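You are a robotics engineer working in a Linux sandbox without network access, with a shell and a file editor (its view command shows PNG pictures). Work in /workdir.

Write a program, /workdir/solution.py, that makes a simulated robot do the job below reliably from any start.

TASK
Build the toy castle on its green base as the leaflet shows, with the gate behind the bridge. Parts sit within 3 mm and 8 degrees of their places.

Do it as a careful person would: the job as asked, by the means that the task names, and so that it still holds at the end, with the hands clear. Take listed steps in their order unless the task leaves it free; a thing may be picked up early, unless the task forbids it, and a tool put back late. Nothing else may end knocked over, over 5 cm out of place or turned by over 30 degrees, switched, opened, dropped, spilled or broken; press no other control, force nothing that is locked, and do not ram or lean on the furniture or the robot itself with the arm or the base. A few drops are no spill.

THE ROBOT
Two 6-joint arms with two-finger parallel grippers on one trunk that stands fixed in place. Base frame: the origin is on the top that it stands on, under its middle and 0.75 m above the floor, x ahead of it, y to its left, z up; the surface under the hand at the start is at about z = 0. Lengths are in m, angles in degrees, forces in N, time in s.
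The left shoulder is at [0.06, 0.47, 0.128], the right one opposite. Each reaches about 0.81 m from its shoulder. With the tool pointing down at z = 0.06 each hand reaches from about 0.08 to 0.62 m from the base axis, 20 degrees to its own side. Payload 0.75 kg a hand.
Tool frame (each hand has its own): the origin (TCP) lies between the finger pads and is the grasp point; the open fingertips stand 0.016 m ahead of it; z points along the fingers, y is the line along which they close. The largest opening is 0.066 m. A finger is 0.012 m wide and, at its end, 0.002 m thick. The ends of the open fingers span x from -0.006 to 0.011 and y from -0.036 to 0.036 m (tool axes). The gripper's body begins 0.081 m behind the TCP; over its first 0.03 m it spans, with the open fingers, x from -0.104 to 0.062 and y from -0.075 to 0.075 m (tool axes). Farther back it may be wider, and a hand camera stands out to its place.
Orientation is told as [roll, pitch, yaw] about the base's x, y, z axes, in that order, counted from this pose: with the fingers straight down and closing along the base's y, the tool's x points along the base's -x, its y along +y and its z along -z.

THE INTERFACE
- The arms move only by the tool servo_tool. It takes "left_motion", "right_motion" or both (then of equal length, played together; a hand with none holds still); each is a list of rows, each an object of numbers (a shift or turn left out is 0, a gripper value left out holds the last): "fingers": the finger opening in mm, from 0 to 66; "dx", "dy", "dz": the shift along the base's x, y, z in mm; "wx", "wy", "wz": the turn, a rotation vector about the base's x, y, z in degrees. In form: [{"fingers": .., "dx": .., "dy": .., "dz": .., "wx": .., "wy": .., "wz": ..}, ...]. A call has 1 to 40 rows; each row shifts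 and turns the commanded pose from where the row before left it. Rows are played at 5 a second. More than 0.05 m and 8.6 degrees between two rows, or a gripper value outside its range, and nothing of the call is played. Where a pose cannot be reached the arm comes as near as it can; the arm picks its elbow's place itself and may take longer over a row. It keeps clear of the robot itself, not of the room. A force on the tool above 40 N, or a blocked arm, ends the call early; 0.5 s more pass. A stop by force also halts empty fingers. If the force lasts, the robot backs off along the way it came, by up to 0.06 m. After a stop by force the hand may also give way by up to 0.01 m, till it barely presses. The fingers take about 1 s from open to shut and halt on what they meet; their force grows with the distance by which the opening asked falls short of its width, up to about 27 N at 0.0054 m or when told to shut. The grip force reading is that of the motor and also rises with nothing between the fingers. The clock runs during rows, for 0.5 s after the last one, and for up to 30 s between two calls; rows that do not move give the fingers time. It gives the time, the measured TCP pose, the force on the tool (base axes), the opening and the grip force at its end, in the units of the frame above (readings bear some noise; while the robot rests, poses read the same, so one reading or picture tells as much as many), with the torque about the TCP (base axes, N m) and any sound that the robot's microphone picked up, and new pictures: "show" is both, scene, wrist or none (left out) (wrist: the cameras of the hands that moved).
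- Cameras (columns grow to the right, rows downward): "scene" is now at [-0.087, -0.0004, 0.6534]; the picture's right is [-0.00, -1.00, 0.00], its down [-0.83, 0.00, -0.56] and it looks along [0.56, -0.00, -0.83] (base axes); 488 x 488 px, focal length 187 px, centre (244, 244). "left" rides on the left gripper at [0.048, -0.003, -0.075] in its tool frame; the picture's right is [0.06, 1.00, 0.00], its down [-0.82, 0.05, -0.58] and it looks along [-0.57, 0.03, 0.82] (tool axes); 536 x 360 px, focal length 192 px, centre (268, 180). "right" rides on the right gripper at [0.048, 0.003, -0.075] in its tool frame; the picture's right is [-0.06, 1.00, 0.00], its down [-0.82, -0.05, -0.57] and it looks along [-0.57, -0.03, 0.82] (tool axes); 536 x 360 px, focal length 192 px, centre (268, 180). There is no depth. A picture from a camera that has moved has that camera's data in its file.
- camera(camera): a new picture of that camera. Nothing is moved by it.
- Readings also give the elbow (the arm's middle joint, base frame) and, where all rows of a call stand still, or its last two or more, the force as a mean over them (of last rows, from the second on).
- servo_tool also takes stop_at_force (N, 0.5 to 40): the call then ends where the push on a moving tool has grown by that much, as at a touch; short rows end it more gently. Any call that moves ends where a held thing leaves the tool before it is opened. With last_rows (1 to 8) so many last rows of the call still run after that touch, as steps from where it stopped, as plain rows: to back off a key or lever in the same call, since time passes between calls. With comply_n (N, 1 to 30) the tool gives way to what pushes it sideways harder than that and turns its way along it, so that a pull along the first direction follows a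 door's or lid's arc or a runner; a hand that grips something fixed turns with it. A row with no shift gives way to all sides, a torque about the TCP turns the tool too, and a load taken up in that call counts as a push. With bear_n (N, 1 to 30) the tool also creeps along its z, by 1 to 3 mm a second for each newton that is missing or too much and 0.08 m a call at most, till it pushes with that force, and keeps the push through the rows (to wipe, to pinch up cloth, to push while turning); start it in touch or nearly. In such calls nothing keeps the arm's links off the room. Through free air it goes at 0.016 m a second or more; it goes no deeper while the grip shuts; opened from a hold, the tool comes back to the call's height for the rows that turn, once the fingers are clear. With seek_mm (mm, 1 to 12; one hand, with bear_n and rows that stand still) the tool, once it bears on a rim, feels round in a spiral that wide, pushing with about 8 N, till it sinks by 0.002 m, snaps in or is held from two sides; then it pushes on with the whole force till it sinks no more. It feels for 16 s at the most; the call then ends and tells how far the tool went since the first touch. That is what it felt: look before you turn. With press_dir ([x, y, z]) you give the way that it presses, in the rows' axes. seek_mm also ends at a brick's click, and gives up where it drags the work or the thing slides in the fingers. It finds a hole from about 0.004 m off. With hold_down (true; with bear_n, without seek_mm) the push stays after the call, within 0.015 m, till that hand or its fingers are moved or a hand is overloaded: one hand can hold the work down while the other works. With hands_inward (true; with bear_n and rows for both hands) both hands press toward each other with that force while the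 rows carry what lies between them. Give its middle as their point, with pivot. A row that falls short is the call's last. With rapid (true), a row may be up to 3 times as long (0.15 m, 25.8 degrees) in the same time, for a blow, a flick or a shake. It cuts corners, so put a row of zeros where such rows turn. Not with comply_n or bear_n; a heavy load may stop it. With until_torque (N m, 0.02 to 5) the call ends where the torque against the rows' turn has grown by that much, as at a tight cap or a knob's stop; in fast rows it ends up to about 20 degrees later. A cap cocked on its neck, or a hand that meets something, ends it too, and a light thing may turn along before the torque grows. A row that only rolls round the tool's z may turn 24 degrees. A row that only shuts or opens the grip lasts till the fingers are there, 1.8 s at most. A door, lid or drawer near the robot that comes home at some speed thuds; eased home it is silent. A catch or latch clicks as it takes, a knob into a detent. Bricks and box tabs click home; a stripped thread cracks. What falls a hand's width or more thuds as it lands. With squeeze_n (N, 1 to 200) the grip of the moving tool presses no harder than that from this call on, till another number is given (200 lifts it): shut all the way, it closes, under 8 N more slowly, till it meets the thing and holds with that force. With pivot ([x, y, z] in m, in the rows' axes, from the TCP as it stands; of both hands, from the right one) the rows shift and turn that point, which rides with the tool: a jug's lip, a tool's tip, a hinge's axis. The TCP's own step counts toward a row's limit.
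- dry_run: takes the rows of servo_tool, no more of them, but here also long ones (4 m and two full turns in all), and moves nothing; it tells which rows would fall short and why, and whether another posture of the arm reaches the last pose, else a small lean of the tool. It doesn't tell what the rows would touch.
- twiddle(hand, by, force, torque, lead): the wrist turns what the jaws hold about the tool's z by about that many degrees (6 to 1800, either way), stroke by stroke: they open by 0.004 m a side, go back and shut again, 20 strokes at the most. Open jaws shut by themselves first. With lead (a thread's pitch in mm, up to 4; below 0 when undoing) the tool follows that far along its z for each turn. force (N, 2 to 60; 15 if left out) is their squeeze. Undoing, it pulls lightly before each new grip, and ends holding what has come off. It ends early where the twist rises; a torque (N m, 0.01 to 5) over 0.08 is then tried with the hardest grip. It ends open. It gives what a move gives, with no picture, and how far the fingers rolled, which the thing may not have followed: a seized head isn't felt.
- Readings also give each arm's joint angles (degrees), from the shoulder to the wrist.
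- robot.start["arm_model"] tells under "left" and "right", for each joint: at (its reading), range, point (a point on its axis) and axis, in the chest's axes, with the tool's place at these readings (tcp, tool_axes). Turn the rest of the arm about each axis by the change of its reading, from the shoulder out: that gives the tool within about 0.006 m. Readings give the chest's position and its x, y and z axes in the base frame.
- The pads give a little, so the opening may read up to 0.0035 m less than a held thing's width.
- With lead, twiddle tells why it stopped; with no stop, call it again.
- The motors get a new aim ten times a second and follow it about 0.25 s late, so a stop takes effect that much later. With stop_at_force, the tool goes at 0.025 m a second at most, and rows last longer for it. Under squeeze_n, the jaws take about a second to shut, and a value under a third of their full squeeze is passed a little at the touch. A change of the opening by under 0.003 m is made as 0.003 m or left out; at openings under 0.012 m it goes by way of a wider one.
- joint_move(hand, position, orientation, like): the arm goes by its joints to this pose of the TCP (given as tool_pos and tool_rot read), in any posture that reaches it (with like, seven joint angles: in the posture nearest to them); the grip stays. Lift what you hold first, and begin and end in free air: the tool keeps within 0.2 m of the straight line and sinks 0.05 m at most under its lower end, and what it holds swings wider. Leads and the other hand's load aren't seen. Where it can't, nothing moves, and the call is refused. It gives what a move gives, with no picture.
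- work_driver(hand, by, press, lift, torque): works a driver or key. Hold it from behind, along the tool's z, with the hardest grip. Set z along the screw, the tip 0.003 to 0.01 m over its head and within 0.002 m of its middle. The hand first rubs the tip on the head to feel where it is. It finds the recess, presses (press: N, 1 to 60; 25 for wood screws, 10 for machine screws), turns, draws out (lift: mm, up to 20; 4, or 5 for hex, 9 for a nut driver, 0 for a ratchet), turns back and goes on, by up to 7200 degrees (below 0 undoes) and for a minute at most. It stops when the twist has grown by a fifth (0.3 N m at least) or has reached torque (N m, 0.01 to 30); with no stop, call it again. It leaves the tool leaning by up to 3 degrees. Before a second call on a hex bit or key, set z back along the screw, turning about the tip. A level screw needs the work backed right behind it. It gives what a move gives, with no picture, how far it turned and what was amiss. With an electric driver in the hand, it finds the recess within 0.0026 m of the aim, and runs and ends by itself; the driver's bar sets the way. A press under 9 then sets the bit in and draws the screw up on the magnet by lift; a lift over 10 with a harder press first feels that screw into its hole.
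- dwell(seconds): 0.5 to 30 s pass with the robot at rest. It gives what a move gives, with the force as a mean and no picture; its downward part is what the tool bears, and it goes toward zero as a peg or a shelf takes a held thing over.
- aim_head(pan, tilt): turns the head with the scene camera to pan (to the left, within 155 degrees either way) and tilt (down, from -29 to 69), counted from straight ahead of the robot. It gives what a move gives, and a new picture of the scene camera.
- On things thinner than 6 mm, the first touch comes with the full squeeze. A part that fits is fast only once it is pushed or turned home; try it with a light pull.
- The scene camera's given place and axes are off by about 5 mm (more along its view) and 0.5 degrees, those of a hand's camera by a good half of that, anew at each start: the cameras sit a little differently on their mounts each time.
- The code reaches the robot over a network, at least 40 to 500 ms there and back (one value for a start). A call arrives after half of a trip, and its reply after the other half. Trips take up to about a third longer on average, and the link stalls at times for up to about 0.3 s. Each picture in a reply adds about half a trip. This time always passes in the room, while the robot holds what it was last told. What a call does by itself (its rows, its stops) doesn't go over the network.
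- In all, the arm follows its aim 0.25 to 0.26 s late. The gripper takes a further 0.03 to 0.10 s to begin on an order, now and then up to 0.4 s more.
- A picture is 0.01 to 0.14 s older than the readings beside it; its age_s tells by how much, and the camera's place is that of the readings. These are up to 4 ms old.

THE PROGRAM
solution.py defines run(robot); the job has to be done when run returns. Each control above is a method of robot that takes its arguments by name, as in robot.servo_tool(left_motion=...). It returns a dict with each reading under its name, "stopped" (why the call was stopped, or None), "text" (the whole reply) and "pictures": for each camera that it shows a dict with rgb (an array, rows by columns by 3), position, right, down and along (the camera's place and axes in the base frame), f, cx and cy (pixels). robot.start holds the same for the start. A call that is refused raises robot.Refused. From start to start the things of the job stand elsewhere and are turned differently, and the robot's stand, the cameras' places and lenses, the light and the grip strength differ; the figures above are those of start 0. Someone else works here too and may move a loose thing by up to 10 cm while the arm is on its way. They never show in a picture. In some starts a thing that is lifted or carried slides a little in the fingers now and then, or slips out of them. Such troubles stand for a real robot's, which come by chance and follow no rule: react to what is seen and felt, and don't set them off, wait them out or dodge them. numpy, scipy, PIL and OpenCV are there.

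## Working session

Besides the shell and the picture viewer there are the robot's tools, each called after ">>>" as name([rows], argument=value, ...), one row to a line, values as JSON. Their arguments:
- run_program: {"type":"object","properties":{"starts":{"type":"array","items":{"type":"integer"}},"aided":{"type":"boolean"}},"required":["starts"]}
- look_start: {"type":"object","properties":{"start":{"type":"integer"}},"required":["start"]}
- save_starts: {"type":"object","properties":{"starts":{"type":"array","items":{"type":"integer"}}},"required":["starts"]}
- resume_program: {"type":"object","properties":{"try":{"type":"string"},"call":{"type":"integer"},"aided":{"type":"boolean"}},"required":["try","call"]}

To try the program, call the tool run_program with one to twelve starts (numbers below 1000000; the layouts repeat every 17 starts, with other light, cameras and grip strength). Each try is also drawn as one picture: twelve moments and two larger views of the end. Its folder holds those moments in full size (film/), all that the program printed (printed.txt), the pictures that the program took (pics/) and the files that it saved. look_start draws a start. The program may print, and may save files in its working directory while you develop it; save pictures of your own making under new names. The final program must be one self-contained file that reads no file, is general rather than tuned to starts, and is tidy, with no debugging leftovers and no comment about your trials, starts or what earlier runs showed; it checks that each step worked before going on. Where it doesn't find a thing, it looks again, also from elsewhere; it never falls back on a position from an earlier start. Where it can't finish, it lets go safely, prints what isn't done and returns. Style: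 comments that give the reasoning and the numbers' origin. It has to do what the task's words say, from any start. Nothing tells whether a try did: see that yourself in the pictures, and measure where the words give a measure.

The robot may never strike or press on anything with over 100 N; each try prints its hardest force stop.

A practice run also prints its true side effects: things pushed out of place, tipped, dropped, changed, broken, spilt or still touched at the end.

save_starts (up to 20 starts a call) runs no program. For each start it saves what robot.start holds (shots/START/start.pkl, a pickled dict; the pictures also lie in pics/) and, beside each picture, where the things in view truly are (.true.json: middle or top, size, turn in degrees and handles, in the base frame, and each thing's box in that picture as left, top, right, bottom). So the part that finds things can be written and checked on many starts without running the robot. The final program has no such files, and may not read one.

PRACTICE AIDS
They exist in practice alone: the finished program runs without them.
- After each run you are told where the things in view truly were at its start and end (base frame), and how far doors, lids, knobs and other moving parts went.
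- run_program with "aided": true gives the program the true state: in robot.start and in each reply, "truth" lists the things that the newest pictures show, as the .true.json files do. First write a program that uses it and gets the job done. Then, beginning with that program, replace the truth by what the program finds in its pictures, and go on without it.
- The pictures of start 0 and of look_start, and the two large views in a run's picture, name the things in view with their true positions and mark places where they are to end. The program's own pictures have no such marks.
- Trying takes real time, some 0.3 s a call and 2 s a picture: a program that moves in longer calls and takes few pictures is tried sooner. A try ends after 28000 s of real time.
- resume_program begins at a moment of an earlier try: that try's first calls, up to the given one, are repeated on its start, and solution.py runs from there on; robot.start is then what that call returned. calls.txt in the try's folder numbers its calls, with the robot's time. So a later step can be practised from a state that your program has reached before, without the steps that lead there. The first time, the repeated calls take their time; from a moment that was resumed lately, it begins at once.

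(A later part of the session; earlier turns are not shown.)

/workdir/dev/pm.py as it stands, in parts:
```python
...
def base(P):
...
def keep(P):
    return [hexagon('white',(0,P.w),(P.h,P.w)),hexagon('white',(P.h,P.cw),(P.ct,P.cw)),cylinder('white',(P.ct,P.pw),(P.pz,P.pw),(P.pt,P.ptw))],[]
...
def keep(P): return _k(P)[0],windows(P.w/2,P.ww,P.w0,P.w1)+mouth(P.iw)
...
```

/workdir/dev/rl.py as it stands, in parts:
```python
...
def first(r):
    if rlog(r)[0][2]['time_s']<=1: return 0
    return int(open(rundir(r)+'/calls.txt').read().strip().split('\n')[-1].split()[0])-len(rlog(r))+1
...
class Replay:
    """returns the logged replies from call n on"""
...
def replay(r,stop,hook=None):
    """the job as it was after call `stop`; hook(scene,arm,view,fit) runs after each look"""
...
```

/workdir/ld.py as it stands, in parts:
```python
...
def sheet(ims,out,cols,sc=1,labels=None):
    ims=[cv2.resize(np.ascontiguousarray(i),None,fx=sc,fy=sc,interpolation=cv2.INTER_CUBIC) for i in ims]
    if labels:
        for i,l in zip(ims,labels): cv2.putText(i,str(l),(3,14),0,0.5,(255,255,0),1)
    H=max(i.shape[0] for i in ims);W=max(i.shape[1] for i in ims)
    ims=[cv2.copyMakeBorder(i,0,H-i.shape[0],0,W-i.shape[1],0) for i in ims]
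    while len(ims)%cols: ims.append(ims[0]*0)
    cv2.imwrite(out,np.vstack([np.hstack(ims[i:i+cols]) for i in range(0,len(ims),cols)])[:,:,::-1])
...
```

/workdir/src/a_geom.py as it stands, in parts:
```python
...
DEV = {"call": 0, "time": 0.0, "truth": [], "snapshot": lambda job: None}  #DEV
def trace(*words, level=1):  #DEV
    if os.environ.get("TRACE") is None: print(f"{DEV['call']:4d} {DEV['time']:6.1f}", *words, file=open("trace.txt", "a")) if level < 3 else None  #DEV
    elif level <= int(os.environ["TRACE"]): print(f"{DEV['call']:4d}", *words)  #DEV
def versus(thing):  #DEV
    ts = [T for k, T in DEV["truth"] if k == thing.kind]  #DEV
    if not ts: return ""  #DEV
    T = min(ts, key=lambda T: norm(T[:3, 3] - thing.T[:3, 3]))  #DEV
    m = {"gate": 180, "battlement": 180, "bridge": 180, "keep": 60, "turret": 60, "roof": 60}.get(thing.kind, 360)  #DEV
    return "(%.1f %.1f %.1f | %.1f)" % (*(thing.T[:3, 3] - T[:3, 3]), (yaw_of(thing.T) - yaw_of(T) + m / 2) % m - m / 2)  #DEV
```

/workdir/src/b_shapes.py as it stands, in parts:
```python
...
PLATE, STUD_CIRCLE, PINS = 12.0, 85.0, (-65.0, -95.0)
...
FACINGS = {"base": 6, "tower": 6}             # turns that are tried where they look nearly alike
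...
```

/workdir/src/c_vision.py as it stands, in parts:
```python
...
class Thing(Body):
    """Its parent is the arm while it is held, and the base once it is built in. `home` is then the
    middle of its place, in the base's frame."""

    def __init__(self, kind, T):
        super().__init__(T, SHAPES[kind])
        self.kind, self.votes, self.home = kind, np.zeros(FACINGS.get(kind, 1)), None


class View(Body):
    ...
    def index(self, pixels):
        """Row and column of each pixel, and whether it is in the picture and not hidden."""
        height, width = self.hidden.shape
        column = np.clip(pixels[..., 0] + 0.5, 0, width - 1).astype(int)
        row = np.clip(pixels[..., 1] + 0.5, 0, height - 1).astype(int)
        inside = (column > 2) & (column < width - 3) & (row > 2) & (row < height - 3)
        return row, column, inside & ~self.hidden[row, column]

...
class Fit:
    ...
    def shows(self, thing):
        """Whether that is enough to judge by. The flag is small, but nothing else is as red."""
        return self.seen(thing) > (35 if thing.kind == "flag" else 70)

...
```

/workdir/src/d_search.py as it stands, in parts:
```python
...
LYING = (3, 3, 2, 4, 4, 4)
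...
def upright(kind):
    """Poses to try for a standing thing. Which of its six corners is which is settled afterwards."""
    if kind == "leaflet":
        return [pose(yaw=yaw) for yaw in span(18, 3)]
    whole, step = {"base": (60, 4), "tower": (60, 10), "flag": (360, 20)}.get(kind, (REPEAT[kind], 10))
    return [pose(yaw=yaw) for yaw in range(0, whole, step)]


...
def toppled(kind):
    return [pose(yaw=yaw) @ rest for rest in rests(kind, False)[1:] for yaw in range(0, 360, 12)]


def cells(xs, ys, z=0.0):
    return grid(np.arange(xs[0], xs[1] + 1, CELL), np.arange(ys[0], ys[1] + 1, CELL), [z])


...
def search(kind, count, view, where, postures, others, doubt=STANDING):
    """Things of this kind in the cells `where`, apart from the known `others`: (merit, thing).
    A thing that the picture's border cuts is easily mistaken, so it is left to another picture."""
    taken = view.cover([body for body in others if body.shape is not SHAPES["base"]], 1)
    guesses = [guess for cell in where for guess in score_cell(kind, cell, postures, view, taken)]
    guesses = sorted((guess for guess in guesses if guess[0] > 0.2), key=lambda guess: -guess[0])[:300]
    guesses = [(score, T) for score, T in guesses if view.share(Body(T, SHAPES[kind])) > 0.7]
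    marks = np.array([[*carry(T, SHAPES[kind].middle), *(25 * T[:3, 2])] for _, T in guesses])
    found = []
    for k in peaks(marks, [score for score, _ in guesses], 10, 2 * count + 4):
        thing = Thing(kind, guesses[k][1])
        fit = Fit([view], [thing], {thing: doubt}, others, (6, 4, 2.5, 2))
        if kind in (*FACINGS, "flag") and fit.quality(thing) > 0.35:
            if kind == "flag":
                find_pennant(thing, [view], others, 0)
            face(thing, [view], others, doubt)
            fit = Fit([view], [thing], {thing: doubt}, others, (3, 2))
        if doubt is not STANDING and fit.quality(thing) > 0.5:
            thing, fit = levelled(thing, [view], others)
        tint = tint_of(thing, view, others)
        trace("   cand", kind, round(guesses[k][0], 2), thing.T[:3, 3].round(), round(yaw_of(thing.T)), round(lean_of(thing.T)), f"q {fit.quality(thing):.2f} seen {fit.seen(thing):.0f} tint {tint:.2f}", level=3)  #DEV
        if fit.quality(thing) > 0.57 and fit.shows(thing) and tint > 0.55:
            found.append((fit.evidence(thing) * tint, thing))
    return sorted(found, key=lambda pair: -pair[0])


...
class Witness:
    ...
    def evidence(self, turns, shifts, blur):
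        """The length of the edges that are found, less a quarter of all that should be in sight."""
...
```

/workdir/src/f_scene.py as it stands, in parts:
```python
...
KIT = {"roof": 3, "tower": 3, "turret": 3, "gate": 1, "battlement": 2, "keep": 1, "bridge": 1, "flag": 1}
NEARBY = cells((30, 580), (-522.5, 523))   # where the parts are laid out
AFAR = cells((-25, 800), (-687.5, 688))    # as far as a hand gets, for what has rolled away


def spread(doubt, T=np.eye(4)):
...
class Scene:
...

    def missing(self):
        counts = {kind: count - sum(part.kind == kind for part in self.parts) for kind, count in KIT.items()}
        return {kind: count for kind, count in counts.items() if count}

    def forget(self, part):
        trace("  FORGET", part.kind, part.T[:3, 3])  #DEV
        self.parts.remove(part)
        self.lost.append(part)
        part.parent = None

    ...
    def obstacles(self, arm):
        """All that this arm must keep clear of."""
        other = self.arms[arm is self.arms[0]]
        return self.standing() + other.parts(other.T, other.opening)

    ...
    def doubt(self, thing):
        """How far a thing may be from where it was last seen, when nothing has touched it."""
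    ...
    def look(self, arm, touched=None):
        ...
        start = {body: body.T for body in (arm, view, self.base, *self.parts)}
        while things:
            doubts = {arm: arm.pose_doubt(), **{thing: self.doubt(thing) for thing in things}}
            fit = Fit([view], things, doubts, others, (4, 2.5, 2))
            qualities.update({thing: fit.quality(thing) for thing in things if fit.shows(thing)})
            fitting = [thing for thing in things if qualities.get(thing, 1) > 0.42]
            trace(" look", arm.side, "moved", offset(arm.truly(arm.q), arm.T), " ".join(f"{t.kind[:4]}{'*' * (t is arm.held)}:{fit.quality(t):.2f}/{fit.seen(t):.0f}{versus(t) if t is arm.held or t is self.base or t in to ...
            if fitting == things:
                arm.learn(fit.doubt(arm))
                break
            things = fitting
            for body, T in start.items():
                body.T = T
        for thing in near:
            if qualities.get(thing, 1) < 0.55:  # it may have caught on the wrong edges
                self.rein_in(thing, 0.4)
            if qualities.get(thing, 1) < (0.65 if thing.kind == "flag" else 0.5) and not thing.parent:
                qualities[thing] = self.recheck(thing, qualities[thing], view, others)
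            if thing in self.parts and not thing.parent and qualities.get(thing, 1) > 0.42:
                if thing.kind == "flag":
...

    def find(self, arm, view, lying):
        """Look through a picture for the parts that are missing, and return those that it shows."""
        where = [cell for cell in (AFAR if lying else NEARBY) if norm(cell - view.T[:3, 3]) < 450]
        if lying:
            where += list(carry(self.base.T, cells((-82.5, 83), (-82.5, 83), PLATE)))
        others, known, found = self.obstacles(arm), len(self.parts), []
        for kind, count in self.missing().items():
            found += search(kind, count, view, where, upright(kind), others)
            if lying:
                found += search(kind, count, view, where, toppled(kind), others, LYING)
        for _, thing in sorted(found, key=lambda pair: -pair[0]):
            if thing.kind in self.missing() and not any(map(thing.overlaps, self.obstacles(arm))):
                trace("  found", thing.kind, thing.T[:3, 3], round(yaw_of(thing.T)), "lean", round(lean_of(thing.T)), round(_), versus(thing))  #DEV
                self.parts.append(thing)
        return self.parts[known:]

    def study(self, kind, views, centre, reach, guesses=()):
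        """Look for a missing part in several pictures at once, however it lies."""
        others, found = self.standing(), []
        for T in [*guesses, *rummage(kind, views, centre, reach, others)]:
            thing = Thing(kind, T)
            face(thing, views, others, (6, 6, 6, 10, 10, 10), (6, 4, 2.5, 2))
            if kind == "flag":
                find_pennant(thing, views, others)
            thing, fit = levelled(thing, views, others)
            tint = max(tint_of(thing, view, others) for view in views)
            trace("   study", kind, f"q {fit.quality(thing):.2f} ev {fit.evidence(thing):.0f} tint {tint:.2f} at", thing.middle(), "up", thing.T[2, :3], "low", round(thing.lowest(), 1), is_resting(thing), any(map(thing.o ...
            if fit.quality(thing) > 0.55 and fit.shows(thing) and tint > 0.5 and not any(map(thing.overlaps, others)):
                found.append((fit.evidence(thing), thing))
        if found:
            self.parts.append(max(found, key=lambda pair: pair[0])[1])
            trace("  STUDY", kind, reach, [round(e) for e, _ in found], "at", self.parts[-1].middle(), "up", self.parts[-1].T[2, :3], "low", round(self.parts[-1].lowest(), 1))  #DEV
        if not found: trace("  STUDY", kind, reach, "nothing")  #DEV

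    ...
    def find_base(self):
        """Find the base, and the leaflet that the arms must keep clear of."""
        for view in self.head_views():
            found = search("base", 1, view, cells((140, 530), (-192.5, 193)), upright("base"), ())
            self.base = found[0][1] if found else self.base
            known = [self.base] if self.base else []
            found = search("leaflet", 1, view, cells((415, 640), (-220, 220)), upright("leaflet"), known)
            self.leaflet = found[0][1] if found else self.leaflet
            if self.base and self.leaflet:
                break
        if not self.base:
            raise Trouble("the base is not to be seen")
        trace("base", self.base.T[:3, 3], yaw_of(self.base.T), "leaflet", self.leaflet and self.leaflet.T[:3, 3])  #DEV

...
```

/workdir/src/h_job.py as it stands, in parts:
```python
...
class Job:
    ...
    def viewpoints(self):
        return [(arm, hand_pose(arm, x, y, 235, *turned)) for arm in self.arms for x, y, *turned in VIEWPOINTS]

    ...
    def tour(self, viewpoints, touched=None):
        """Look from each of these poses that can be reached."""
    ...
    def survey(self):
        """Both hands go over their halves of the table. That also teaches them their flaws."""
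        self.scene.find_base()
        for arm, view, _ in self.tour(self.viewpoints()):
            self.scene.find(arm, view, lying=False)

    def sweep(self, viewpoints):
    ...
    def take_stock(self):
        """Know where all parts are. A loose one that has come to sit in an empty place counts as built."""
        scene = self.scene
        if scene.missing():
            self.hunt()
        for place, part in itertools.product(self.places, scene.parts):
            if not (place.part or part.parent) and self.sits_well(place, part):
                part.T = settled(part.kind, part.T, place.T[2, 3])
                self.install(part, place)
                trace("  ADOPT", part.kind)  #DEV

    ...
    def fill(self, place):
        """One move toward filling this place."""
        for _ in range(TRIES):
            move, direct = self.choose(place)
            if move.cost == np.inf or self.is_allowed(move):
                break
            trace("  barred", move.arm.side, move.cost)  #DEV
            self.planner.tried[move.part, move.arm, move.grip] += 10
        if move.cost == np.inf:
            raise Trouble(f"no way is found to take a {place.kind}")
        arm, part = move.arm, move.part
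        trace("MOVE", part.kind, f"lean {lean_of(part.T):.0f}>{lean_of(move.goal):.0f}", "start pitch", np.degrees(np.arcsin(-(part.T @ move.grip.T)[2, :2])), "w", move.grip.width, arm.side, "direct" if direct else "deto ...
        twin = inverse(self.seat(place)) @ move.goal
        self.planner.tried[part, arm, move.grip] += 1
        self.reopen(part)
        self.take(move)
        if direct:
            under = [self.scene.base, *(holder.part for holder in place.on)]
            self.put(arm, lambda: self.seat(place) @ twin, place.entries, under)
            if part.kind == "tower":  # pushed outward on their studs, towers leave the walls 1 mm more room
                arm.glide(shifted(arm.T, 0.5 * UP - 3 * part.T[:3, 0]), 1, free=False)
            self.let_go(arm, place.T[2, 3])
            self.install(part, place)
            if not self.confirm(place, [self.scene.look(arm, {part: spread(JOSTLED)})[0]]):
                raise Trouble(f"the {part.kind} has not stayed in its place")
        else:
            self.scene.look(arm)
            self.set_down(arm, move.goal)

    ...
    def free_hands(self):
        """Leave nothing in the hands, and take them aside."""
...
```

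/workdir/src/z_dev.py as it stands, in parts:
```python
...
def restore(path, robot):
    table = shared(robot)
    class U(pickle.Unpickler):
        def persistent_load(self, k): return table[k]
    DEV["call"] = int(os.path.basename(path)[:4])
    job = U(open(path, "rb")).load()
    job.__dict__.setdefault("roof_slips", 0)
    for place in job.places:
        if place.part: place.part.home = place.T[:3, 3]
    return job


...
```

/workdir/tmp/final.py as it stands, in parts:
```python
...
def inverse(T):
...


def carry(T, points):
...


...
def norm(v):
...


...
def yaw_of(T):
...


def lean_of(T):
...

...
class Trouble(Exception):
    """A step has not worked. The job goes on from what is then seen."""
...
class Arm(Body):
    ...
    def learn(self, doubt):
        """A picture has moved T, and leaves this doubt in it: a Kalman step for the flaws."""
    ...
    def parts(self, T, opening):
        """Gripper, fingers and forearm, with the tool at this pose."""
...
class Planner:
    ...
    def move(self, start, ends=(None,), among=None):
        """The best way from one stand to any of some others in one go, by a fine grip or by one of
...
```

View /workdir/tmp/a.png

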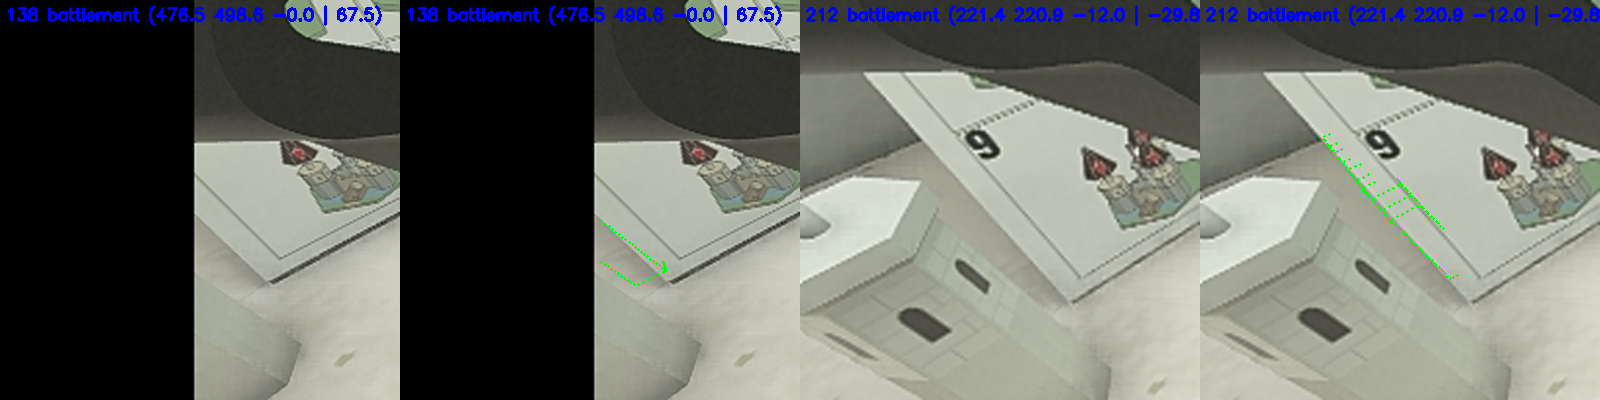

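```bash
cd /workdir && python - <<'EOF'
def sub(p,old,new):
    s=open(p).read(); assert s.count(old)==1,(p,old,s.count(old)); open(p,'w').write(s.replace(old,new))
sub('src/c_vision.py','''    """Its parent is the arm while it is held, and the base once it is built in. `home` is then the
    middle of its place, in the base's frame."""
''','''    """Its parent is the arm while it is held, and the base once it is built in. `home` is then the
    middle of its place, in the base's frame. `merit` is the best evidence that there has been for it."""
''')
sub('src/c_vision.py','''        self.kind, self.votes, self.home = kind, np.zeros(FACINGS.get(kind, 1)), None
''','''        self.kind, self.votes, self.home, self.merit = kind, np.zeros(FACINGS.get(kind, 1)), None, 0.0
''')
sub('src/d_search.py','''    """Things of this kind in the cells `where`, apart from the known `others`: (merit, thing).
''','''    """Things of this kind in the cells `where`, apart from the known `others`, the likeliest first.
''')
sub('src/d_search.py','''            found.append((fit.evidence(thing) * tint, thing))
    return sorted(found, key=lambda pair: -pair[0])
''','''            thing.merit = fit.evidence(thing) * tint
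            found.append(thing)
    return sorted(found, key=lambda thing: -thing.merit)
''')
sub('src/f_scene.py','''AFAR = cells((-25, 800), (-687.5, 688))    # as far as a hand gets, for what has rolled away
''','''AFAR = cells((-25, 800), (-687.5, 688))    # as far as a hand gets, for what has rolled away
SURE = 40  # a merit that chance likenesses, such as the leaflet's margin to a wall, stay well under
''')
sub('src/f_scene.py','''    def missing(self):
        counts = {kind: count - sum(part.kind == kind for part in self.parts) for kind, count in KIT.items()}
        return {kind: count for kind, count in counts.items() if count}
''','''    def missing(self, merit=0):
        """How many parts of each kind are not known, or not with this merit."""
        return collections.Counter(KIT) - collections.Counter(part.kind for part in self.parts if part.merit >= merit)
''')
sub('src/f_scene.py','''                arm.learn(fit.doubt(arm))
''','''                arm.learn(fit.doubt(arm))
                for thing in things:
                    thing.merit = max(thing.merit, fit.evidence(thing))
''')
s=open('src/f_scene.py').read()
old=s[s.index('    def find(self, arm, view, lying):'):s.index('    def study(')]
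new='''    def find(self, arm, view, lying):
        """Look through a picture for the parts that are missing, and return those that it shows.
        At first, one that has never shown well does not keep a better one from being found."""
        where = [cell for cell in (AFAR if lying else NEARBY) if norm(cell - view.T[:3, 3]) < 450]
        if lying:
            where += list(carry(self.base.T, cells((-82.5, 83), (-82.5, 83), PLATE)))
        others, known, sure, found = self.obstacles(arm), len(self.parts), 0 if lying else SURE, []
        for kind, count in self.missing(sure).items():
            found += search(kind, count, view, where, upright(kind), others)
            if lying:
                found += search(kind, count, view, where, toppled(kind), others, LYING)
        for thing in sorted(found, key=lambda thing: -thing.merit):
            if thing.kind in self.missing(min(thing.merit, sure)) and not any(map(thing.overlaps, self.obstacles(arm))):
                trace("  found", thing.kind, thing.T[:3, 3], round(yaw_of(thing.T)), "lean", round(lean_of(thing.T)), round(thing.merit), versus(thing))  #DEV
                self.parts.append(thing)
        return self.parts[known:]

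'''
sub('src/f_scene.py',old,new)
sub('src/f_scene.py','''                found.append((fit.evidence(thing), thing))
        if found:
            self.parts.append(max(found, key=lambda pair: pair[0])[1])
            trace("  STUDY", kind, reach, [round(e) for e, _ in found],''','''                thing.merit = fit.evidence(thing)
                found.append(thing)
        if found:
            self.parts.append(max(found, key=lambda thing: thing.merit))
            trace("  STUDY", kind, reach, [round(t.merit) for t in found],''')
sub('src/f_scene.py','self.base = found[0][1] if found','self.base = found[0] if found')
sub('src/f_scene.py','self.leaflet = found[0][1] if found','self.leaflet = found[0] if found')
sub('src/h_job.py','''        self.scene.find_base()
        for arm, view, _ in self.tour(self.viewpoints()):
            self.scene.find(arm, view, lying=False)
''','''        scene = self.scene
        scene.find_base()
        for arm, view, _ in self.tour(self.viewpoints()):
            scene.find(arm, view, lying=False)
        trace("MERITS", *(f"{p.kind[:4]}:{p.merit:.0f}" for p in sorted(scene.parts, key=lambda p: p.merit)))  #DEV
        scene.parts = [part for part in scene.parts if part.merit >= SURE or part.kind in scene.missing(SURE)]
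''')
sub('src/h_job.py','''        if move.cost == np.inf:
            raise Trouble(f"no way is found to take a {place.kind}")
''','''        if move.cost == np.inf:
            self.scene.forget(move.part)  # it may be a chance likeness, or lie otherwise than it seemed
            raise Trouble(f"no way is found to take the {move.part.kind}")
''')
sub('src/z_dev.py','''    for place in job.places:
''','''    for part in [job.scene.base, *job.scene.parts, *job.scene.lost]: part.__dict__.setdefault("merit", 50)
    for place in job.places:
''')
EOF
cat > dev/sv.py <<'EOF'
"""replay surveys: sv.py RUN..."""
from off import *
from rl import *
os.environ['TRACE']='1'
for r in sys.argv[1:]:
    print('==',r); R=Replay(r,None,70); DEV['call']=0; t=time.process_time()
    try:
        job=Job(R); job.free_hands(); job.survey()
    except Done as e: print('== ',e)
    print('== parts',len(job.scene.parts),dict(job.scene.missing()),'cpu',round(time.process_time()-t,1))
EOF
cd dev; (python sv.py 041_start132 041_start130 041_start131 041_start133 041_start134 040_start126 040_start127 040_start128 040_start129 > ../tmp/sv1.txt 2>&1 & python sv.py 039_start12{0,1,2,3,4,5} 038_start11{6,7,8,9} > ../tmp/sv2.txt 2>&1; wait); grep -hE "^==|MERITS|Error|Trace" ../tmp/sv1.txt ../tmp/sv2.txt | cut -c1-220
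```

```text
== 041_start132
  54 MERITS batt:11 flag:33 turr:57 roof:60 brid:75 keep:90 towe:92 turr:102 gate:105 roof:107 batt:115 towe:123 batt:126 roof:129 turr:150 towe:156
== parts 15 {} cpu 13.1
== 041_start130
  54 MERITS flag:16 roof:39 brid:59 roof:63 turr:63 batt:85 roof:93 towe:95 towe:97 turr:100 gate:101 turr:111 batt:112 towe:113 keep:163
== parts 15 {} cpu 12.0
== 041_start131
  54 MERITS roof:46 turr:62 gate:66 towe:72 brid:78 roof:86 batt:89 flag:89 turr:93 roof:104 batt:105 towe:110 turr:114 towe:142 keep:192
== parts 15 {} cpu 10.0
== 041_start133
  54 MERITS flag:24 batt:44 towe:52 gate:52 towe:53 turr:54 roof:61 brid:71 roof:83 roof:97 turr:106 turr:110 batt:112 towe:137 keep:225
== parts 15 {} cpu 11.7
== 041_start134
  54 MERITS flag:21 roof:71 turr:76 towe:79 roof:79 roof:81 turr:86 towe:96 towe:102 gate:102 batt:107 turr:115 batt:123 brid:128 keep:183
== parts 15 {} cpu 13.6
== 040_start126
  54 MERITS flag:19 brid:57 turr:63 roof:69 towe:70 roof:72 roof:72 batt:74 turr:92 gate:92 towe:93 turr:99 towe:112 batt:119 keep:240
== parts 15 {} cpu 14.3
== 040_start127
  54 MERITS flag:23 gate:57 roof:58 turr:65 towe:71 roof:74 roof:83 turr:84 towe:84 brid:86 batt:111 turr:112 towe:113 batt:131 keep:168
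== parts 15 {} cpu 15.0
== 040_start128
  53 MERITS flag:21 roof:32 turr:52 gate:60 towe:81 turr:83 brid:89 roof:100 towe:100 towe:102 roof:115 turr:119 batt:119 batt:127 keep:172
== parts 15 {} cpu 14.1
== 040_start129
  51 MERITS flag:23 brid:40 turr:63 roof:69 towe:73 turr:80 gate:82 roof:92 towe:103 towe:107 batt:122 turr:132 batt:139 roof:145 keep:173
== parts 15 {} cpu 13.6
== 039_start120
  54 MERITS flag:50 roof:53 roof:56 brid:57 roof:71 towe:75 towe:78 turr:81 keep:94 gate:98 towe:103 turr:104 batt:121 batt:140 turr:141
== parts 15 {} cpu 14.0
== 039_start121
  54 MERITS flag:25 towe:44 roof:62 brid:79 batt:81 roof:86 turr:87 turr:102 turr:105 roof:110 towe:110 batt:120 keep:138 towe:151 gate:174
== parts 15 {} cpu 11.6
== 039_start122
  54 MERITS flag:13 roof:74 turr:74 gate:80 towe:88 roof:93 roof:94 turr:96 towe:96 brid:97 turr:98 towe:99 batt:108 batt:116 keep:136
== parts 15 {} cpu 11.0
== 039_start123
  54 MERITS brid:20 flag:29 batt:38 roof:60 turr:60 roof:66 batt:73 roof:75 gate:85 turr:89 towe:93 turr:106 towe:136 towe:145 keep:233
== parts 15 {} cpu 12.5
== 039_start124
  54 MERITS flag:22 gate:55 towe:57 roof:72 turr:77 towe:86 batt:98 turr:99 towe:100 turr:109 roof:110 batt:118 brid:135 roof:167 keep:192
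== parts 15 {} cpu 13.5
== 039_start125
  54 MERITS flag:26 brid:35 towe:52 turr:61 towe:63 roof:78 gate:85 turr:87 roof:91 batt:98 towe:100 roof:137 batt:139 turr:140 keep:183
== parts 15 {} cpu 14.4
== 038_start116
  54 MERITS flag:27 batt:29 roof:37 gate:41 brid:52 roof:53 towe:54 turr:56 towe:81 keep:88 turr:100 turr:107 batt:115 roof:117 towe:140
== parts 15 {} cpu 14.9
== 038_start117
  54 MERITS flag:24 roof:56 towe:76 roof:80 towe:83 turr:90 turr:95 towe:98 turr:102 brid:107 gate:120 batt:123 roof:129 batt:130 keep:202
== parts 15 {} cpu 13.7
== 038_start118
  54 MERITS turr:56 flag:61 turr:69 towe:78 gate:79 roof:93 roof:96 towe:97 brid:105 towe:116 roof:125 turr:132 keep:134 batt:144 batt:144
== parts 15 {} cpu 13.4
== 038_start119
  53 MERITS flag:14 towe:64 brid:65 turr:73 batt:74 roof:80 towe:82 gate:89 turr:91 roof:96 towe:97 roof:112 turr:118 batt:163 keep:172
== parts 15 {} cpu 13.3
```

```bash
cd /workdir && for s in 130 131 133 134; do echo == $s; grep -E "TROUBLE|TEST DROP|FORGET|STUDY|SLID|ADOPT|found .* lean [1-9]|MOVE flag|recheck (flag|base)|pennant" runs/041_start$s/trace.txt | awk '$1>56' | cut -c1-170; done
```

```text
== 130
 287  411.9   SLID battlement [-2.19  1.22  0.27  1.47  2.45 -0.33]
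 452  629.5 MOVE flag lean 0>0 start pitch [15. -0.] w 14.5 left direct cost 2.0 from [512.53 261.4    0.  ] to [352.36  12.07 139.94] pitch [15.03 -0.01] grip cost 0
 470  654.0 TEST DROP flag [352.39  10.96 154.28] r 2
 471  655.2 TROUBLE test drop 
 474  657.2   SLID flag [ -1.28   2.61 -12.33  -2.31  -0.62   2.32]
 507  701.2 MOVE flag lean 0>0 start pitch [22.5 -0. ] w 14.5 left direct cost 2.2 from [150.13   0.61  -0.  ] to [351.94  13.66 139.94] pitch [22.52 -0.02] grip cost 0
 579  798.8   recheck base [351.54  13.44   0.04] 0.46 -> 0.79 tint 0.73 [ 0.23 -6.01 -0.   -0.   -0.   -0.24]
== 131
  65  119.8   FORGET tower [122.94 295.55   0.  ]
  65  119.8 TROUBLE the tower is not where the fingers are to shut 
  77  146.5   STUDY tower 35 [225, 225, 225, 225, 56, 225, 47] at [ 44.46 304.89  34.99] up [-0.  0.  1.] low -0.0
 278  481.4   SLID battlement [ 1.9  -1.14  0.11 -1.79 -2.9  -0.29]
 442  730.5 MOVE flag lean 0>0 start pitch [15.  0.] w 14.5 left direct cost 1.9 from [486.03 291.24   0.  ] to [309.03  14.11 139.97] pitch [15.06 -0.02] grip cost 0
 458  761.2 TEST DROP flag [328.39  30.75 168.15] r 73
 459  763.0 TROUBLE test drop 
 461  765.4   FORGET flag [330.17  28.82 168.62]
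 472  782.8   pennant 120 36 0 (2.6 -1.1 -12.0 | -121.0)
 472  782.8   pennant 123 36 0 (-3.9 2.6 0.1 | -120.8)
 472  782.8   pennant -96 36 -28 (-4.3 2.5 0.1 | 98.5)
 472  782.8   pennant 15 32 25 (-7.0 4.2 -1.7 | -20.2)
 472  782.8   pennant 27 47 2 (-14.6 5.7 11.9 | -8.7)
 472  782.8   pennant 30 24 -5 (-11.7 7.0 10.7 | -19.9)
 480  799.6   pennant 117 99 -153 (-4.3 2.9 -0.4 | -118.1)
 480  799.6   pennant -156 96 -200 (-4.1 2.8 -1.0 | 159.2)
 480  799.6   pennant -57 97 -143 (-4.1 2.7 -0.7 | 57.1)
 480  799.6   pennant 156 162 -254 (-4.2 2.6 0.1 | -159.4)
 480  799.6   STUDY flag 35 [66, 68, 79, 76, 60, 65, 31] at [387.12  76.08  46.64] up [ 0. -0.  1.] low 11.6
 496  835.6 MOVE flag lean 1>0 start pitch [15.59 -0.44] w 14.5 left detour cost 2.0 from [388.43  85.2   11.38] to [450. 160.   0.] pitch [15. -0.] grip cost 0
 526  878.5 MOVE flag lean 0>0 start pitch [15. -0.] w 14.5 left direct cost 1.9 from [451.69 161.33   0.  ] to [308.42  12.66 139.97] pitch [15.06 -0.02] grip cost 0
== 133
 191  321.9   SLID battlement [-0.84 -0.26 -4.18  0.13  0.12 -0.23]
 264  448.0   SLID battlement [ 2.56 -1.29  0.25 -1.96 -3.53  0.02]
 282  471.4 TROUBLE the tower is not where it was 
 289  481.2   recheck flag [465.31 320.84  -0.  ] 0.45 -> 0.82 tint 0.92 [-2.39 -0.82 -0.04 -0.04  0.04  5.86]
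 473  761.6   pennant -33 24 -5 (-7.6 6.4 -0.0 | 2.6)
 477  767.3   pennant -15 -1 -41 (-7.9 6.5 -0.0 | -27.3)
 514  824.2 MOVE flag lean 0>0 start pitch [15.04  0.04] w 14.5 left direct cost 2.0 from [462.88 320.23  -0.03] to [346.13  12.86 139.93] pitch [15.03  0.04] grip cost 0
 519  834.5   recheck flag [462.69 319.42  -0.03] 0.58 -> 0.00 tint 0.87 [0. 0. 0. 0. 0. 0.]
 519  834.5   pennant 48 10 -89 (-7.1 5.5 -0.0 | -49.1)
 519  834.5 TROUBLE the flag is not where the fingers are to shut 
 539  863.5 MOVE flag lean 0>0 start pitch [22.54  0.04] w 14.5 left direct cost 2.4 from [462.69 319.42  -0.03] to [347.85  14.89 139.93] pitch [22.55  0.01] grip cost 0
 553  886.9 TEST DROP flag [404.26  79.73 140.45] r 147
 554  888.9 TROUBLE test drop 
 556  891.1   FORGET flag [404.46  79.11 140.82]
 567  908.0   pennant 105 26 -3 (-4.2 6.5 -0.0 | -101.7)
 567  908.0   pennant -78 28 -20 (-4.0 6.6 -0.0 | 80.1)
 567  908.0   pennant -156 27 -89 (-3.8 6.5 -0.0 | 159.5)
 567  908.0   pennant -9 29 29 (-13.6 10.2 12.2 | -27.3)
 567  908.0   pennant 93 42 -15 (-11.6 8.3 9.2 | 4.3)
 567  908.0   pennant -171 34 -71 (-11.8 9.1 9.4 | 155.5)
 567  908.0   pennant -66 7 -16 (-12.2 10.7 11.8 | 139.1)
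 567  908.0   pennant -6 42 39 (-9.3 16.0 11.6 | 122.6)
 567  908.0   found flag [439.31 158.87  15.36] -102 lean 108 19 (-14.0 9.5 15.4 | -21.6)
 572  916.3   recheck flag [443.05 160.87  11.32] 0.22 -> 0.00 tint 0.68 [0. 0. 0. 0. 0. 0.]
 572  916.3   FORGET flag [443.05 160.87  11.32]
 575  923.8   pennant 135 -68 -93 (-7.8 9.6 5.0 | -33.8)
 575  923.8   pennant 111 102 -169 (-3.4 6.2 -0.7 | -117.6)
 575  923.8   pennant 45 67 -146 (-3.0 6.5 -1.9 | -44.0)
 575  923.8   pennant -51 66 -122 (-3.1 6.6 -1.1 | 51.5)
 575  923.8   pennant -162 62 -230 (-3.2 6.5 -1.5 | 160.1)
 575  923.8   pennant -42 63 -113 (-3.1 6.5 -2.2 | 42.8)
 575  923.8   STUDY flag 35 [66, 69, 66, 66, 67, 66] at [451.13 146.66  35.  ] up [-0. -0.  1.] low -0.0
 590  956.4 MOVE flag lean 0>0 start pitch [15. -0.] w 14.5 left direct cost 2.0 from [448.8 155.8  -0. ] to [347.93  14.83 139.93] pitch [15.03  0.04] grip cost 0
 627 1012.2   FORGET roof [ 319.74 -217.28   -0.02]
 627 1012.2 TROUBLE the roof is not where the fingers are to shut 
 646 1042.4   STUDY roof 35 [173, 181, 171, 179, 180, 173, 175] at [ 232.08 -190.34   49.5 ] up [-0. -0.  1.] low -0.0
 706 1144.7   SLID roof [-1.36 -0.34 -3.84 -0.14  2.06 -0.22]
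== 134
 105  166.0   SLID tower [-1.37 -2.65 -8.5  -3.23  1.74  0.22]
 165  247.3   SLID gate [-0.07 -2.49 -1.32 -3.65  0.11 -0.3 ]
 431  616.4 MOVE flag lean 0>0 start pitch [14.92  0.01] w 14.5 left direct cost 2.0 from [408.37 300.49  -0.03] to [329.51  15.92 139.94] pitch [15.06  0.02] grip cost 0
 444  634.9 TEST DROP flag [387.63 116.22 148.81] r 176
 445  636.1 TROUBLE test drop 
 447  638.0   FORGET flag [387.42 116.2  149.  ]
 458  652.2   pennant 12 142 141 (-3.0 -31.0 20.0 | 0.2)
 458  652.2   pennant 42 130 20 (2.3 -32.4 20.9 | -115.6)
 458  652.2   pennant -63 133 0 (-2.5 -31.1 19.8 | -16.8)
 458  652.2   pennant -21 54 42 (-7.4 32.3 21.1 | 19.0)
 458  652.2   pennant 72 103 -4 (-8.4 34.4 20.8 | 56.1)
 458  652.2   found flag [382.48 223.13  11.7 ] 173 lean 98 51 (-3.0 -31.9 20.7 | -0.9)
 467  669.9   pennant -66 232 -10 (-2.8 -31.9 19.4 | -18.9)
 467  669.9   pennant 57 217 17 (-1.4 -32.5 15.5 | -146.1)
 467  669.9   pennant 177 224 -295 (-3.4 -31.3 20.6 | 178.9)
 467  669.9   pennant -120 211 -54 (-2.5 -29.5 18.3 | 34.5)
 467  669.9   STUDY flag 35 [102, 115, 102, 106, 118] at [376.73 259.22   6.71] up [ 0.05  0.99 -0.14] low -1.1
 483  703.4 MOVE flag lean 98>15 start pitch [-30.02   6.22] w 14.5 left detour cost 20.9 from [381.9  223.26  10.66] to [370.07 340.4    3.04] pitch [52.08  0.  ] grip c
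 509  736.6 MOVE flag lean 0>0 start pitch [15.  0.] w 14.5 left direct cost 2.5 from [370.63 339.37  -0.  ] to [330.02  17.16 139.94] pitch [15.06  0.02] grip cost 0
 623  899.9 TROUBLE stopped in row 5 (right hand): the held thing left the tool; the commanded pose is now the measured one 
 627  902.6   SLID roof [  0.1   -1.38 -31.09   0.36   0.28   1.76]
```

```bash
cd /workdir && grep -E "^ (47[0-9]|28[0-2]|27[0-9]) " runs/041_start133/trace.txt | cut -c1-330; grep -E "^ 422 " runs/040_start129/trace.txt | cut -c1-250; cd dev; python p1.py 041_start133:473 041_start133:477 041_start133:519 2>&1 | grep -v "^end"
```

```text
 270  456.4    settle [ 0.02  0.24 -0.86  0.11 -0.12 -0.18] drag [-0.08 -0.34  0.34 -0.2  -0.55 -0.18] [ 0.13 -0.34  0.39  0.47  0.18  0.22]
 270  456.4  entry error [ 0.71 -0.02 -0.86  0.11 -0.12 -0.18] aside [-0.59  0.35  0.  ]
 271  458.3  down to 54.8 left [-2.68  2.21 -3.62  0.54  0.77  0.07]
 272  458.3  look left moved [ 0.05 -0.2   0.17  0.01 -0.01  0.04] base:0.94/591(-7.2 6.6 0.0 | 0.4) keep:0.65/164 towe:0.77/213 towe:0.86/1088 gate:0.85/374 roof:0.62/215 batt:0.82/243 batt*:0.90/529(-5.8 5.8 2.7 | 1.3)
 272  458.3  is at 54.8 [ 4.33 -2.73  3.87 -1.75 -3.08  0.09]
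 273  461.1  down to 54.8 left [ 0.47 -1.75 -5.81  0.37  0.41  0.23]
 274  461.1  look left moved [ 0.41 -0.21 -0.09 -0.03  0.03 -0.14] base:0.95/562(-7.0 6.4 0.0 | 0.2) keep:0.70/210 towe:0.82/352 towe:0.74/83 towe:0.85/1144 gate:0.90/438 roof:0.64/292 batt:0.79/240 batt*:0.88/492(-5.7 5.2 1.2 | 0.6)
 274  461.1  is at 54.8 [ 0.37  1.81  5.35 -0.93 -1.25 -0.51]
 276  463.4  look left moved [ 0.16  0.13 -0.13 -0.03 -0.02  0.  ] base:0.95/661(-6.9 6.4 0.0 | 0.2) keep:0.74/265 towe:0.78/280 towe:0.59/76 towe:0.85/1158 gate:0.92/406 roof:0.59/392 roof:0.98/91 batt:0.85/288 batt*:0.89/509(-6.6 6.2 -0.4 | 0.1)
 276  463.4  hover error [ 1.83 -2.04 -8.8   0.07 -0.02 -0.07]
 277  465.7    settle [ 1.36  1.05  0.16 -0.02  0.02  0.07] drag [ 0.03 -0.35  0.34 -0.2  -0.55 -0.09] [ 0.15 -0.35  0.39  0.43  0.18  0.23]
 278  465.7  look left moved [-0.14  0.02 -0.01 -0.02  0.   -0.  ] base:0.96/644(-6.8 6.5 0.0 | 0.2) keep:0.71/229 towe:0.78/317 towe:0.85/1264 gate:0.89/512 roof:0.58/354 batt:0.88/252 batt*:0.85/499(-7.1 6.0 -0.6 | 1.0)
 278  465.7  hover error [ 2.36  0.24  0.36 -0.03  0.07  0.17]
 279  467.9    settle [ 0.83  0.82 -0.07 -0.    0.14  0.04] drag [ 0.04 -0.34  0.32 -0.3  -0.54 -0.07] [ 0.25 -0.35  0.39  0.41  0.22  0.34]
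 280  469.5    settle [-0.48 -0.14 -0.35  0.05 -0.13  0.2 ] drag [ 0.03 -0.35  0.36 -0.16 -0.55 -0.12] [ 0.18 -0.35  0.42  0.43  0.18  0.12]
 280  469.5  entry error [ 0.62 -0.67 -0.34  0.05 -0.13  0.2 ] aside [-0.98  0.58  0.  ]
 281  471.4  down to 54.8 left [ 0.14 -0.8  -0.88 -0.05  0.04  0.09]
 282  471.4  look left moved [ 0.34  0.38  0.01  0.03 -0.01 -0.03] base:0.95/596(-6.7 6.8 0.0 | 0.1) keep:0.73/215 towe:0.30/374 towe:0.85/1169 gate:0.87/456 roof:0.67/239 batt:0.83/250 batt*:0.87/476(-6.6 6.1 0.1 | 1.1)
 282  471.4  look left moved [ 0.34  0.38 -0.01  0.01 -0.   -0.04] base:0.94/593(-6.7 6.8 0.0 | 0.2) keep:0.75/215 towe:0.85/1166 gate:0.87/459 roof:0.67/239 batt:0.83/241 batt*:0.87/503(-6.6 6.1 0.1 | 1.1)
 282  471.4 TROUBLE the tower is not where it was 
 471  759.2  look left moved [-0.02 -0.99 -0.02  0.06  0.2   0.29] base:0.89/263(-6.0 5.0 0.0 | 0.3) keep:0.71/162 towe:0.88/889 flag:0.87/122 towe:0.84/764 brid:0.92/329 gate:0.76/609 roof:0.84/524 batt:0.84/167 turr*:0.88/884(-5.3 4.5 0.8 | 0.9)
 471  759.2  hover error [  1.14  -0.75 -13.7    0.14  -0.6   -0.98]
 472  761.6    settle [ 1.    0.52  3.58 -0.05 -0.12  0.12] drag [-0.1   0.32  0.05  0.05  0.52  0.45] [ 0.11  0.37 -0.83  0.24 -0.01 -0.37]
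 473  761.6  look left moved [-0.17 -0.16  0.15  0.02 -0.06  0.02] base:0.88/230(-6.1 4.9 0.0 | 0.3) keep:0.80/111 towe:0.87/818 turr:0.79/130 flag:0.72/121 towe:0.83/545 brid:0.90/426 gate:0.79/639 roof:0.89/666 batt:0.76/173 turr*:0.83/783(-5.1 4.5 0.4 | 0.7)
 473  761.6   pennant -33 24 -5 (-7.6 6.4 -0.0 | 2.6)
 473  761.6  hover error [ 0.79  0.22  3.66 -0.09 -0.    0.29]
 474  763.8    settle [ 0.7  -0.38  2.83 -0.18 -0.18 -0.02] drag [-0.1   0.3  -0.11  0.11  0.53  0.46] [ 0.12  0.34 -0.86  0.25  0.06 -0.31]
 475  765.4    settle [ 0.12 -0.17  0.81  0.    0.02 -0.02] drag [-0.09  0.32 -0.22  0.1   0.55  0.47] [ 0.13  0.34 -0.89  0.23  0.14 -0.25]
 475  765.4  entry error [ 0.11 -0.17  0.81  0.    0.02 -0.02] aside [0. 0. 0.]
 476  767.3  down to 0 left [-0.47  0.7  -0.76  0.01  0.11  0.04]
 477  767.3  look left moved [-0.06 -0.15 -0.07  0.04  0.02  0.03] base:0.83/227(-6.2 5.0 0.0 | 0.3) keep:0.85/91 towe:0.86/757 turr:0.87/147 flag:0.71/102 towe:0.87/521 brid:0.87/473 gate:0.76/654 roof:0.97/731 batt:0.81/160 turr*:0.83/815(-5.5 4.2 0.2 | 1.0)
 477  767.3   pennant -15 -1 -41 (-7.9 6.5 -0.0 | -27.3)
 477  767.3  is at 0 [ 0.68 -0.47  0.31  0.05 -0.24 -0.04]
 422  751.0  look left moved [-0.15 -0.03  0.22 -0.01  0.   -0.01] base:0.87/248(-0.4 2.1 0.0 | -0.2) keep:0.85/99 towe:0.82/363 towe:0.85/818 flag:0.69/115 gate:0.79/581 roof:0.77/405 brid:0.91/494 batt:0.86/127 roof:0.77/193 turr:0.88/159 turr*:0.9
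 422  751.0   pennant -18 17 -21 (1.9 1.5 0.0 | -4.0)
 422  751.0  hover error [ 0.68 -0.63  2.25 -0.1  -0.2   0.41]
 473   pennant -33 24 -5 (-7.6 6.4 -0.0 | 2.6)
 477   pennant -15 -1 -41 (-7.9 6.5 -0.0 | -27.3)
 519   pennant 48 10 -89 (-7.1 5.5 -0.0 | -49.1)
Trouble: the flag is not where the fingers are to shut.
```

View /workdir/tmp/a.png

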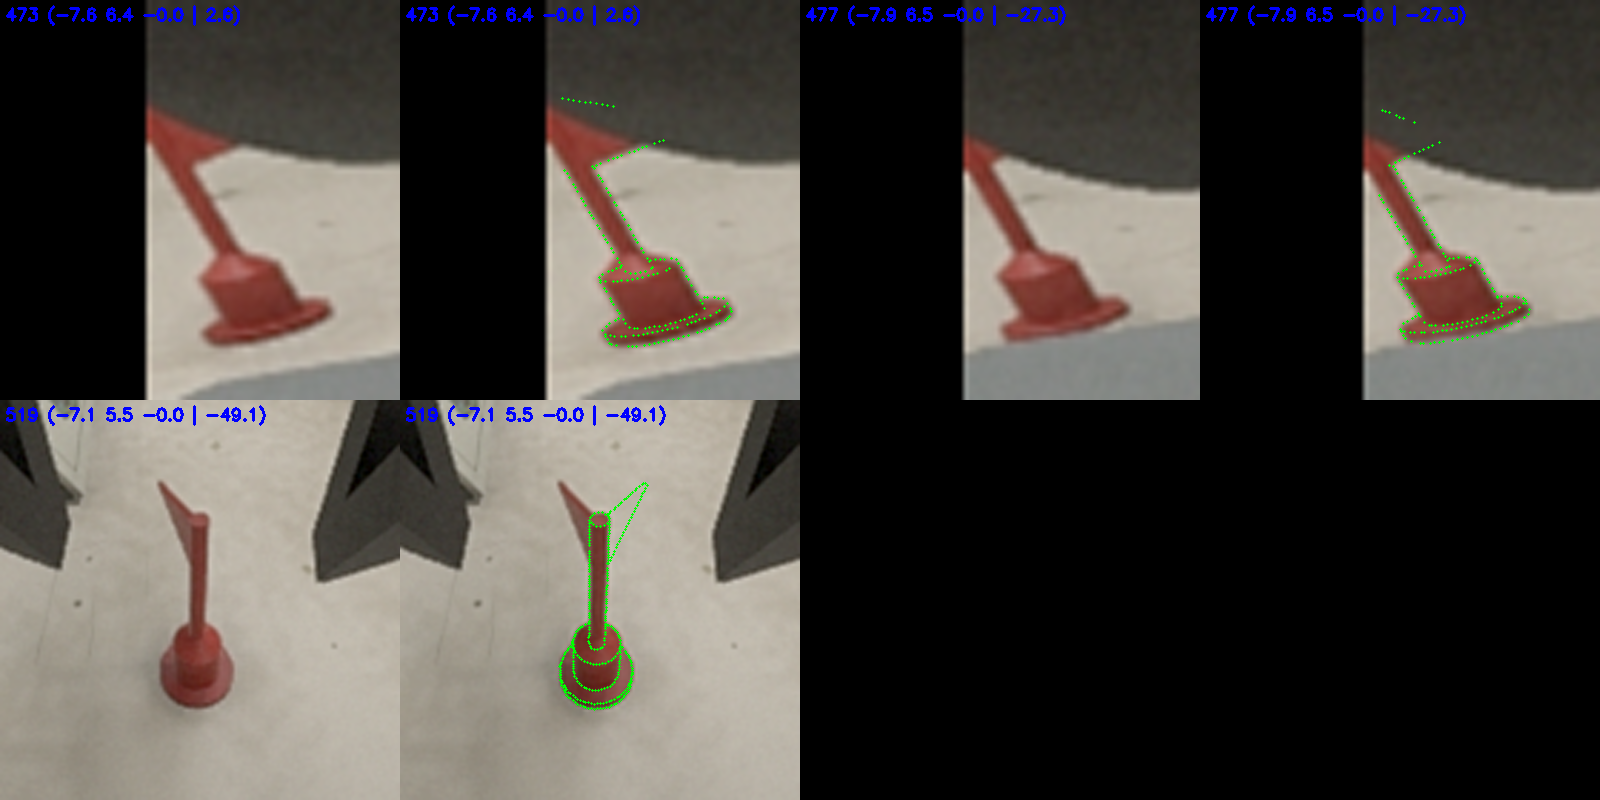

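```bash
cd /workdir/dev && cat > p4.py <<'EOF'
from off import *
from rl import *
os.environ['TRACE']='0'
ims=[]; keep=[]
def hook(S,arm,view,q):
    if DEV['call']==want and not done:
        done.append(1); keep.append((view.rgb,inverse(arm.T)@view.T,arm.opening,view.f,view.centre))
        im=(255*(view.rgb/255)**0.5).astype('u1'); im=cv2.resize(im,None,fx=1.5,fy=1.5)
        m=cv2.resize(view.hidden.astype('u1'),None,fx=1.5,fy=1.5,interpolation=cv2.INTER_NEAREST)
        im[cv2.dilate(m,np.ones((3,3),'u1'))>m]=(0,255,255)
        ims.append(im[::-1,::-1].copy())
for a in sys.argv[1:]:
    r,want=a.split(':'); want=int(want); done=[]
    replay(r,want,hook)
ld.sheet(ims,'/workdir/tmp/a.png',2)
pickle.dump(keep,open('/workdir/tmp/keep.pkl','wb'))
EOF
python p4.py 041_start133:473 040_start129:234 041_start133:282 040_start127:652 041_start133:519 041_start133:18 2>&1 | grep -v "^end"
```

```text
Trouble: the flag is not where the fingers are to shut.
```

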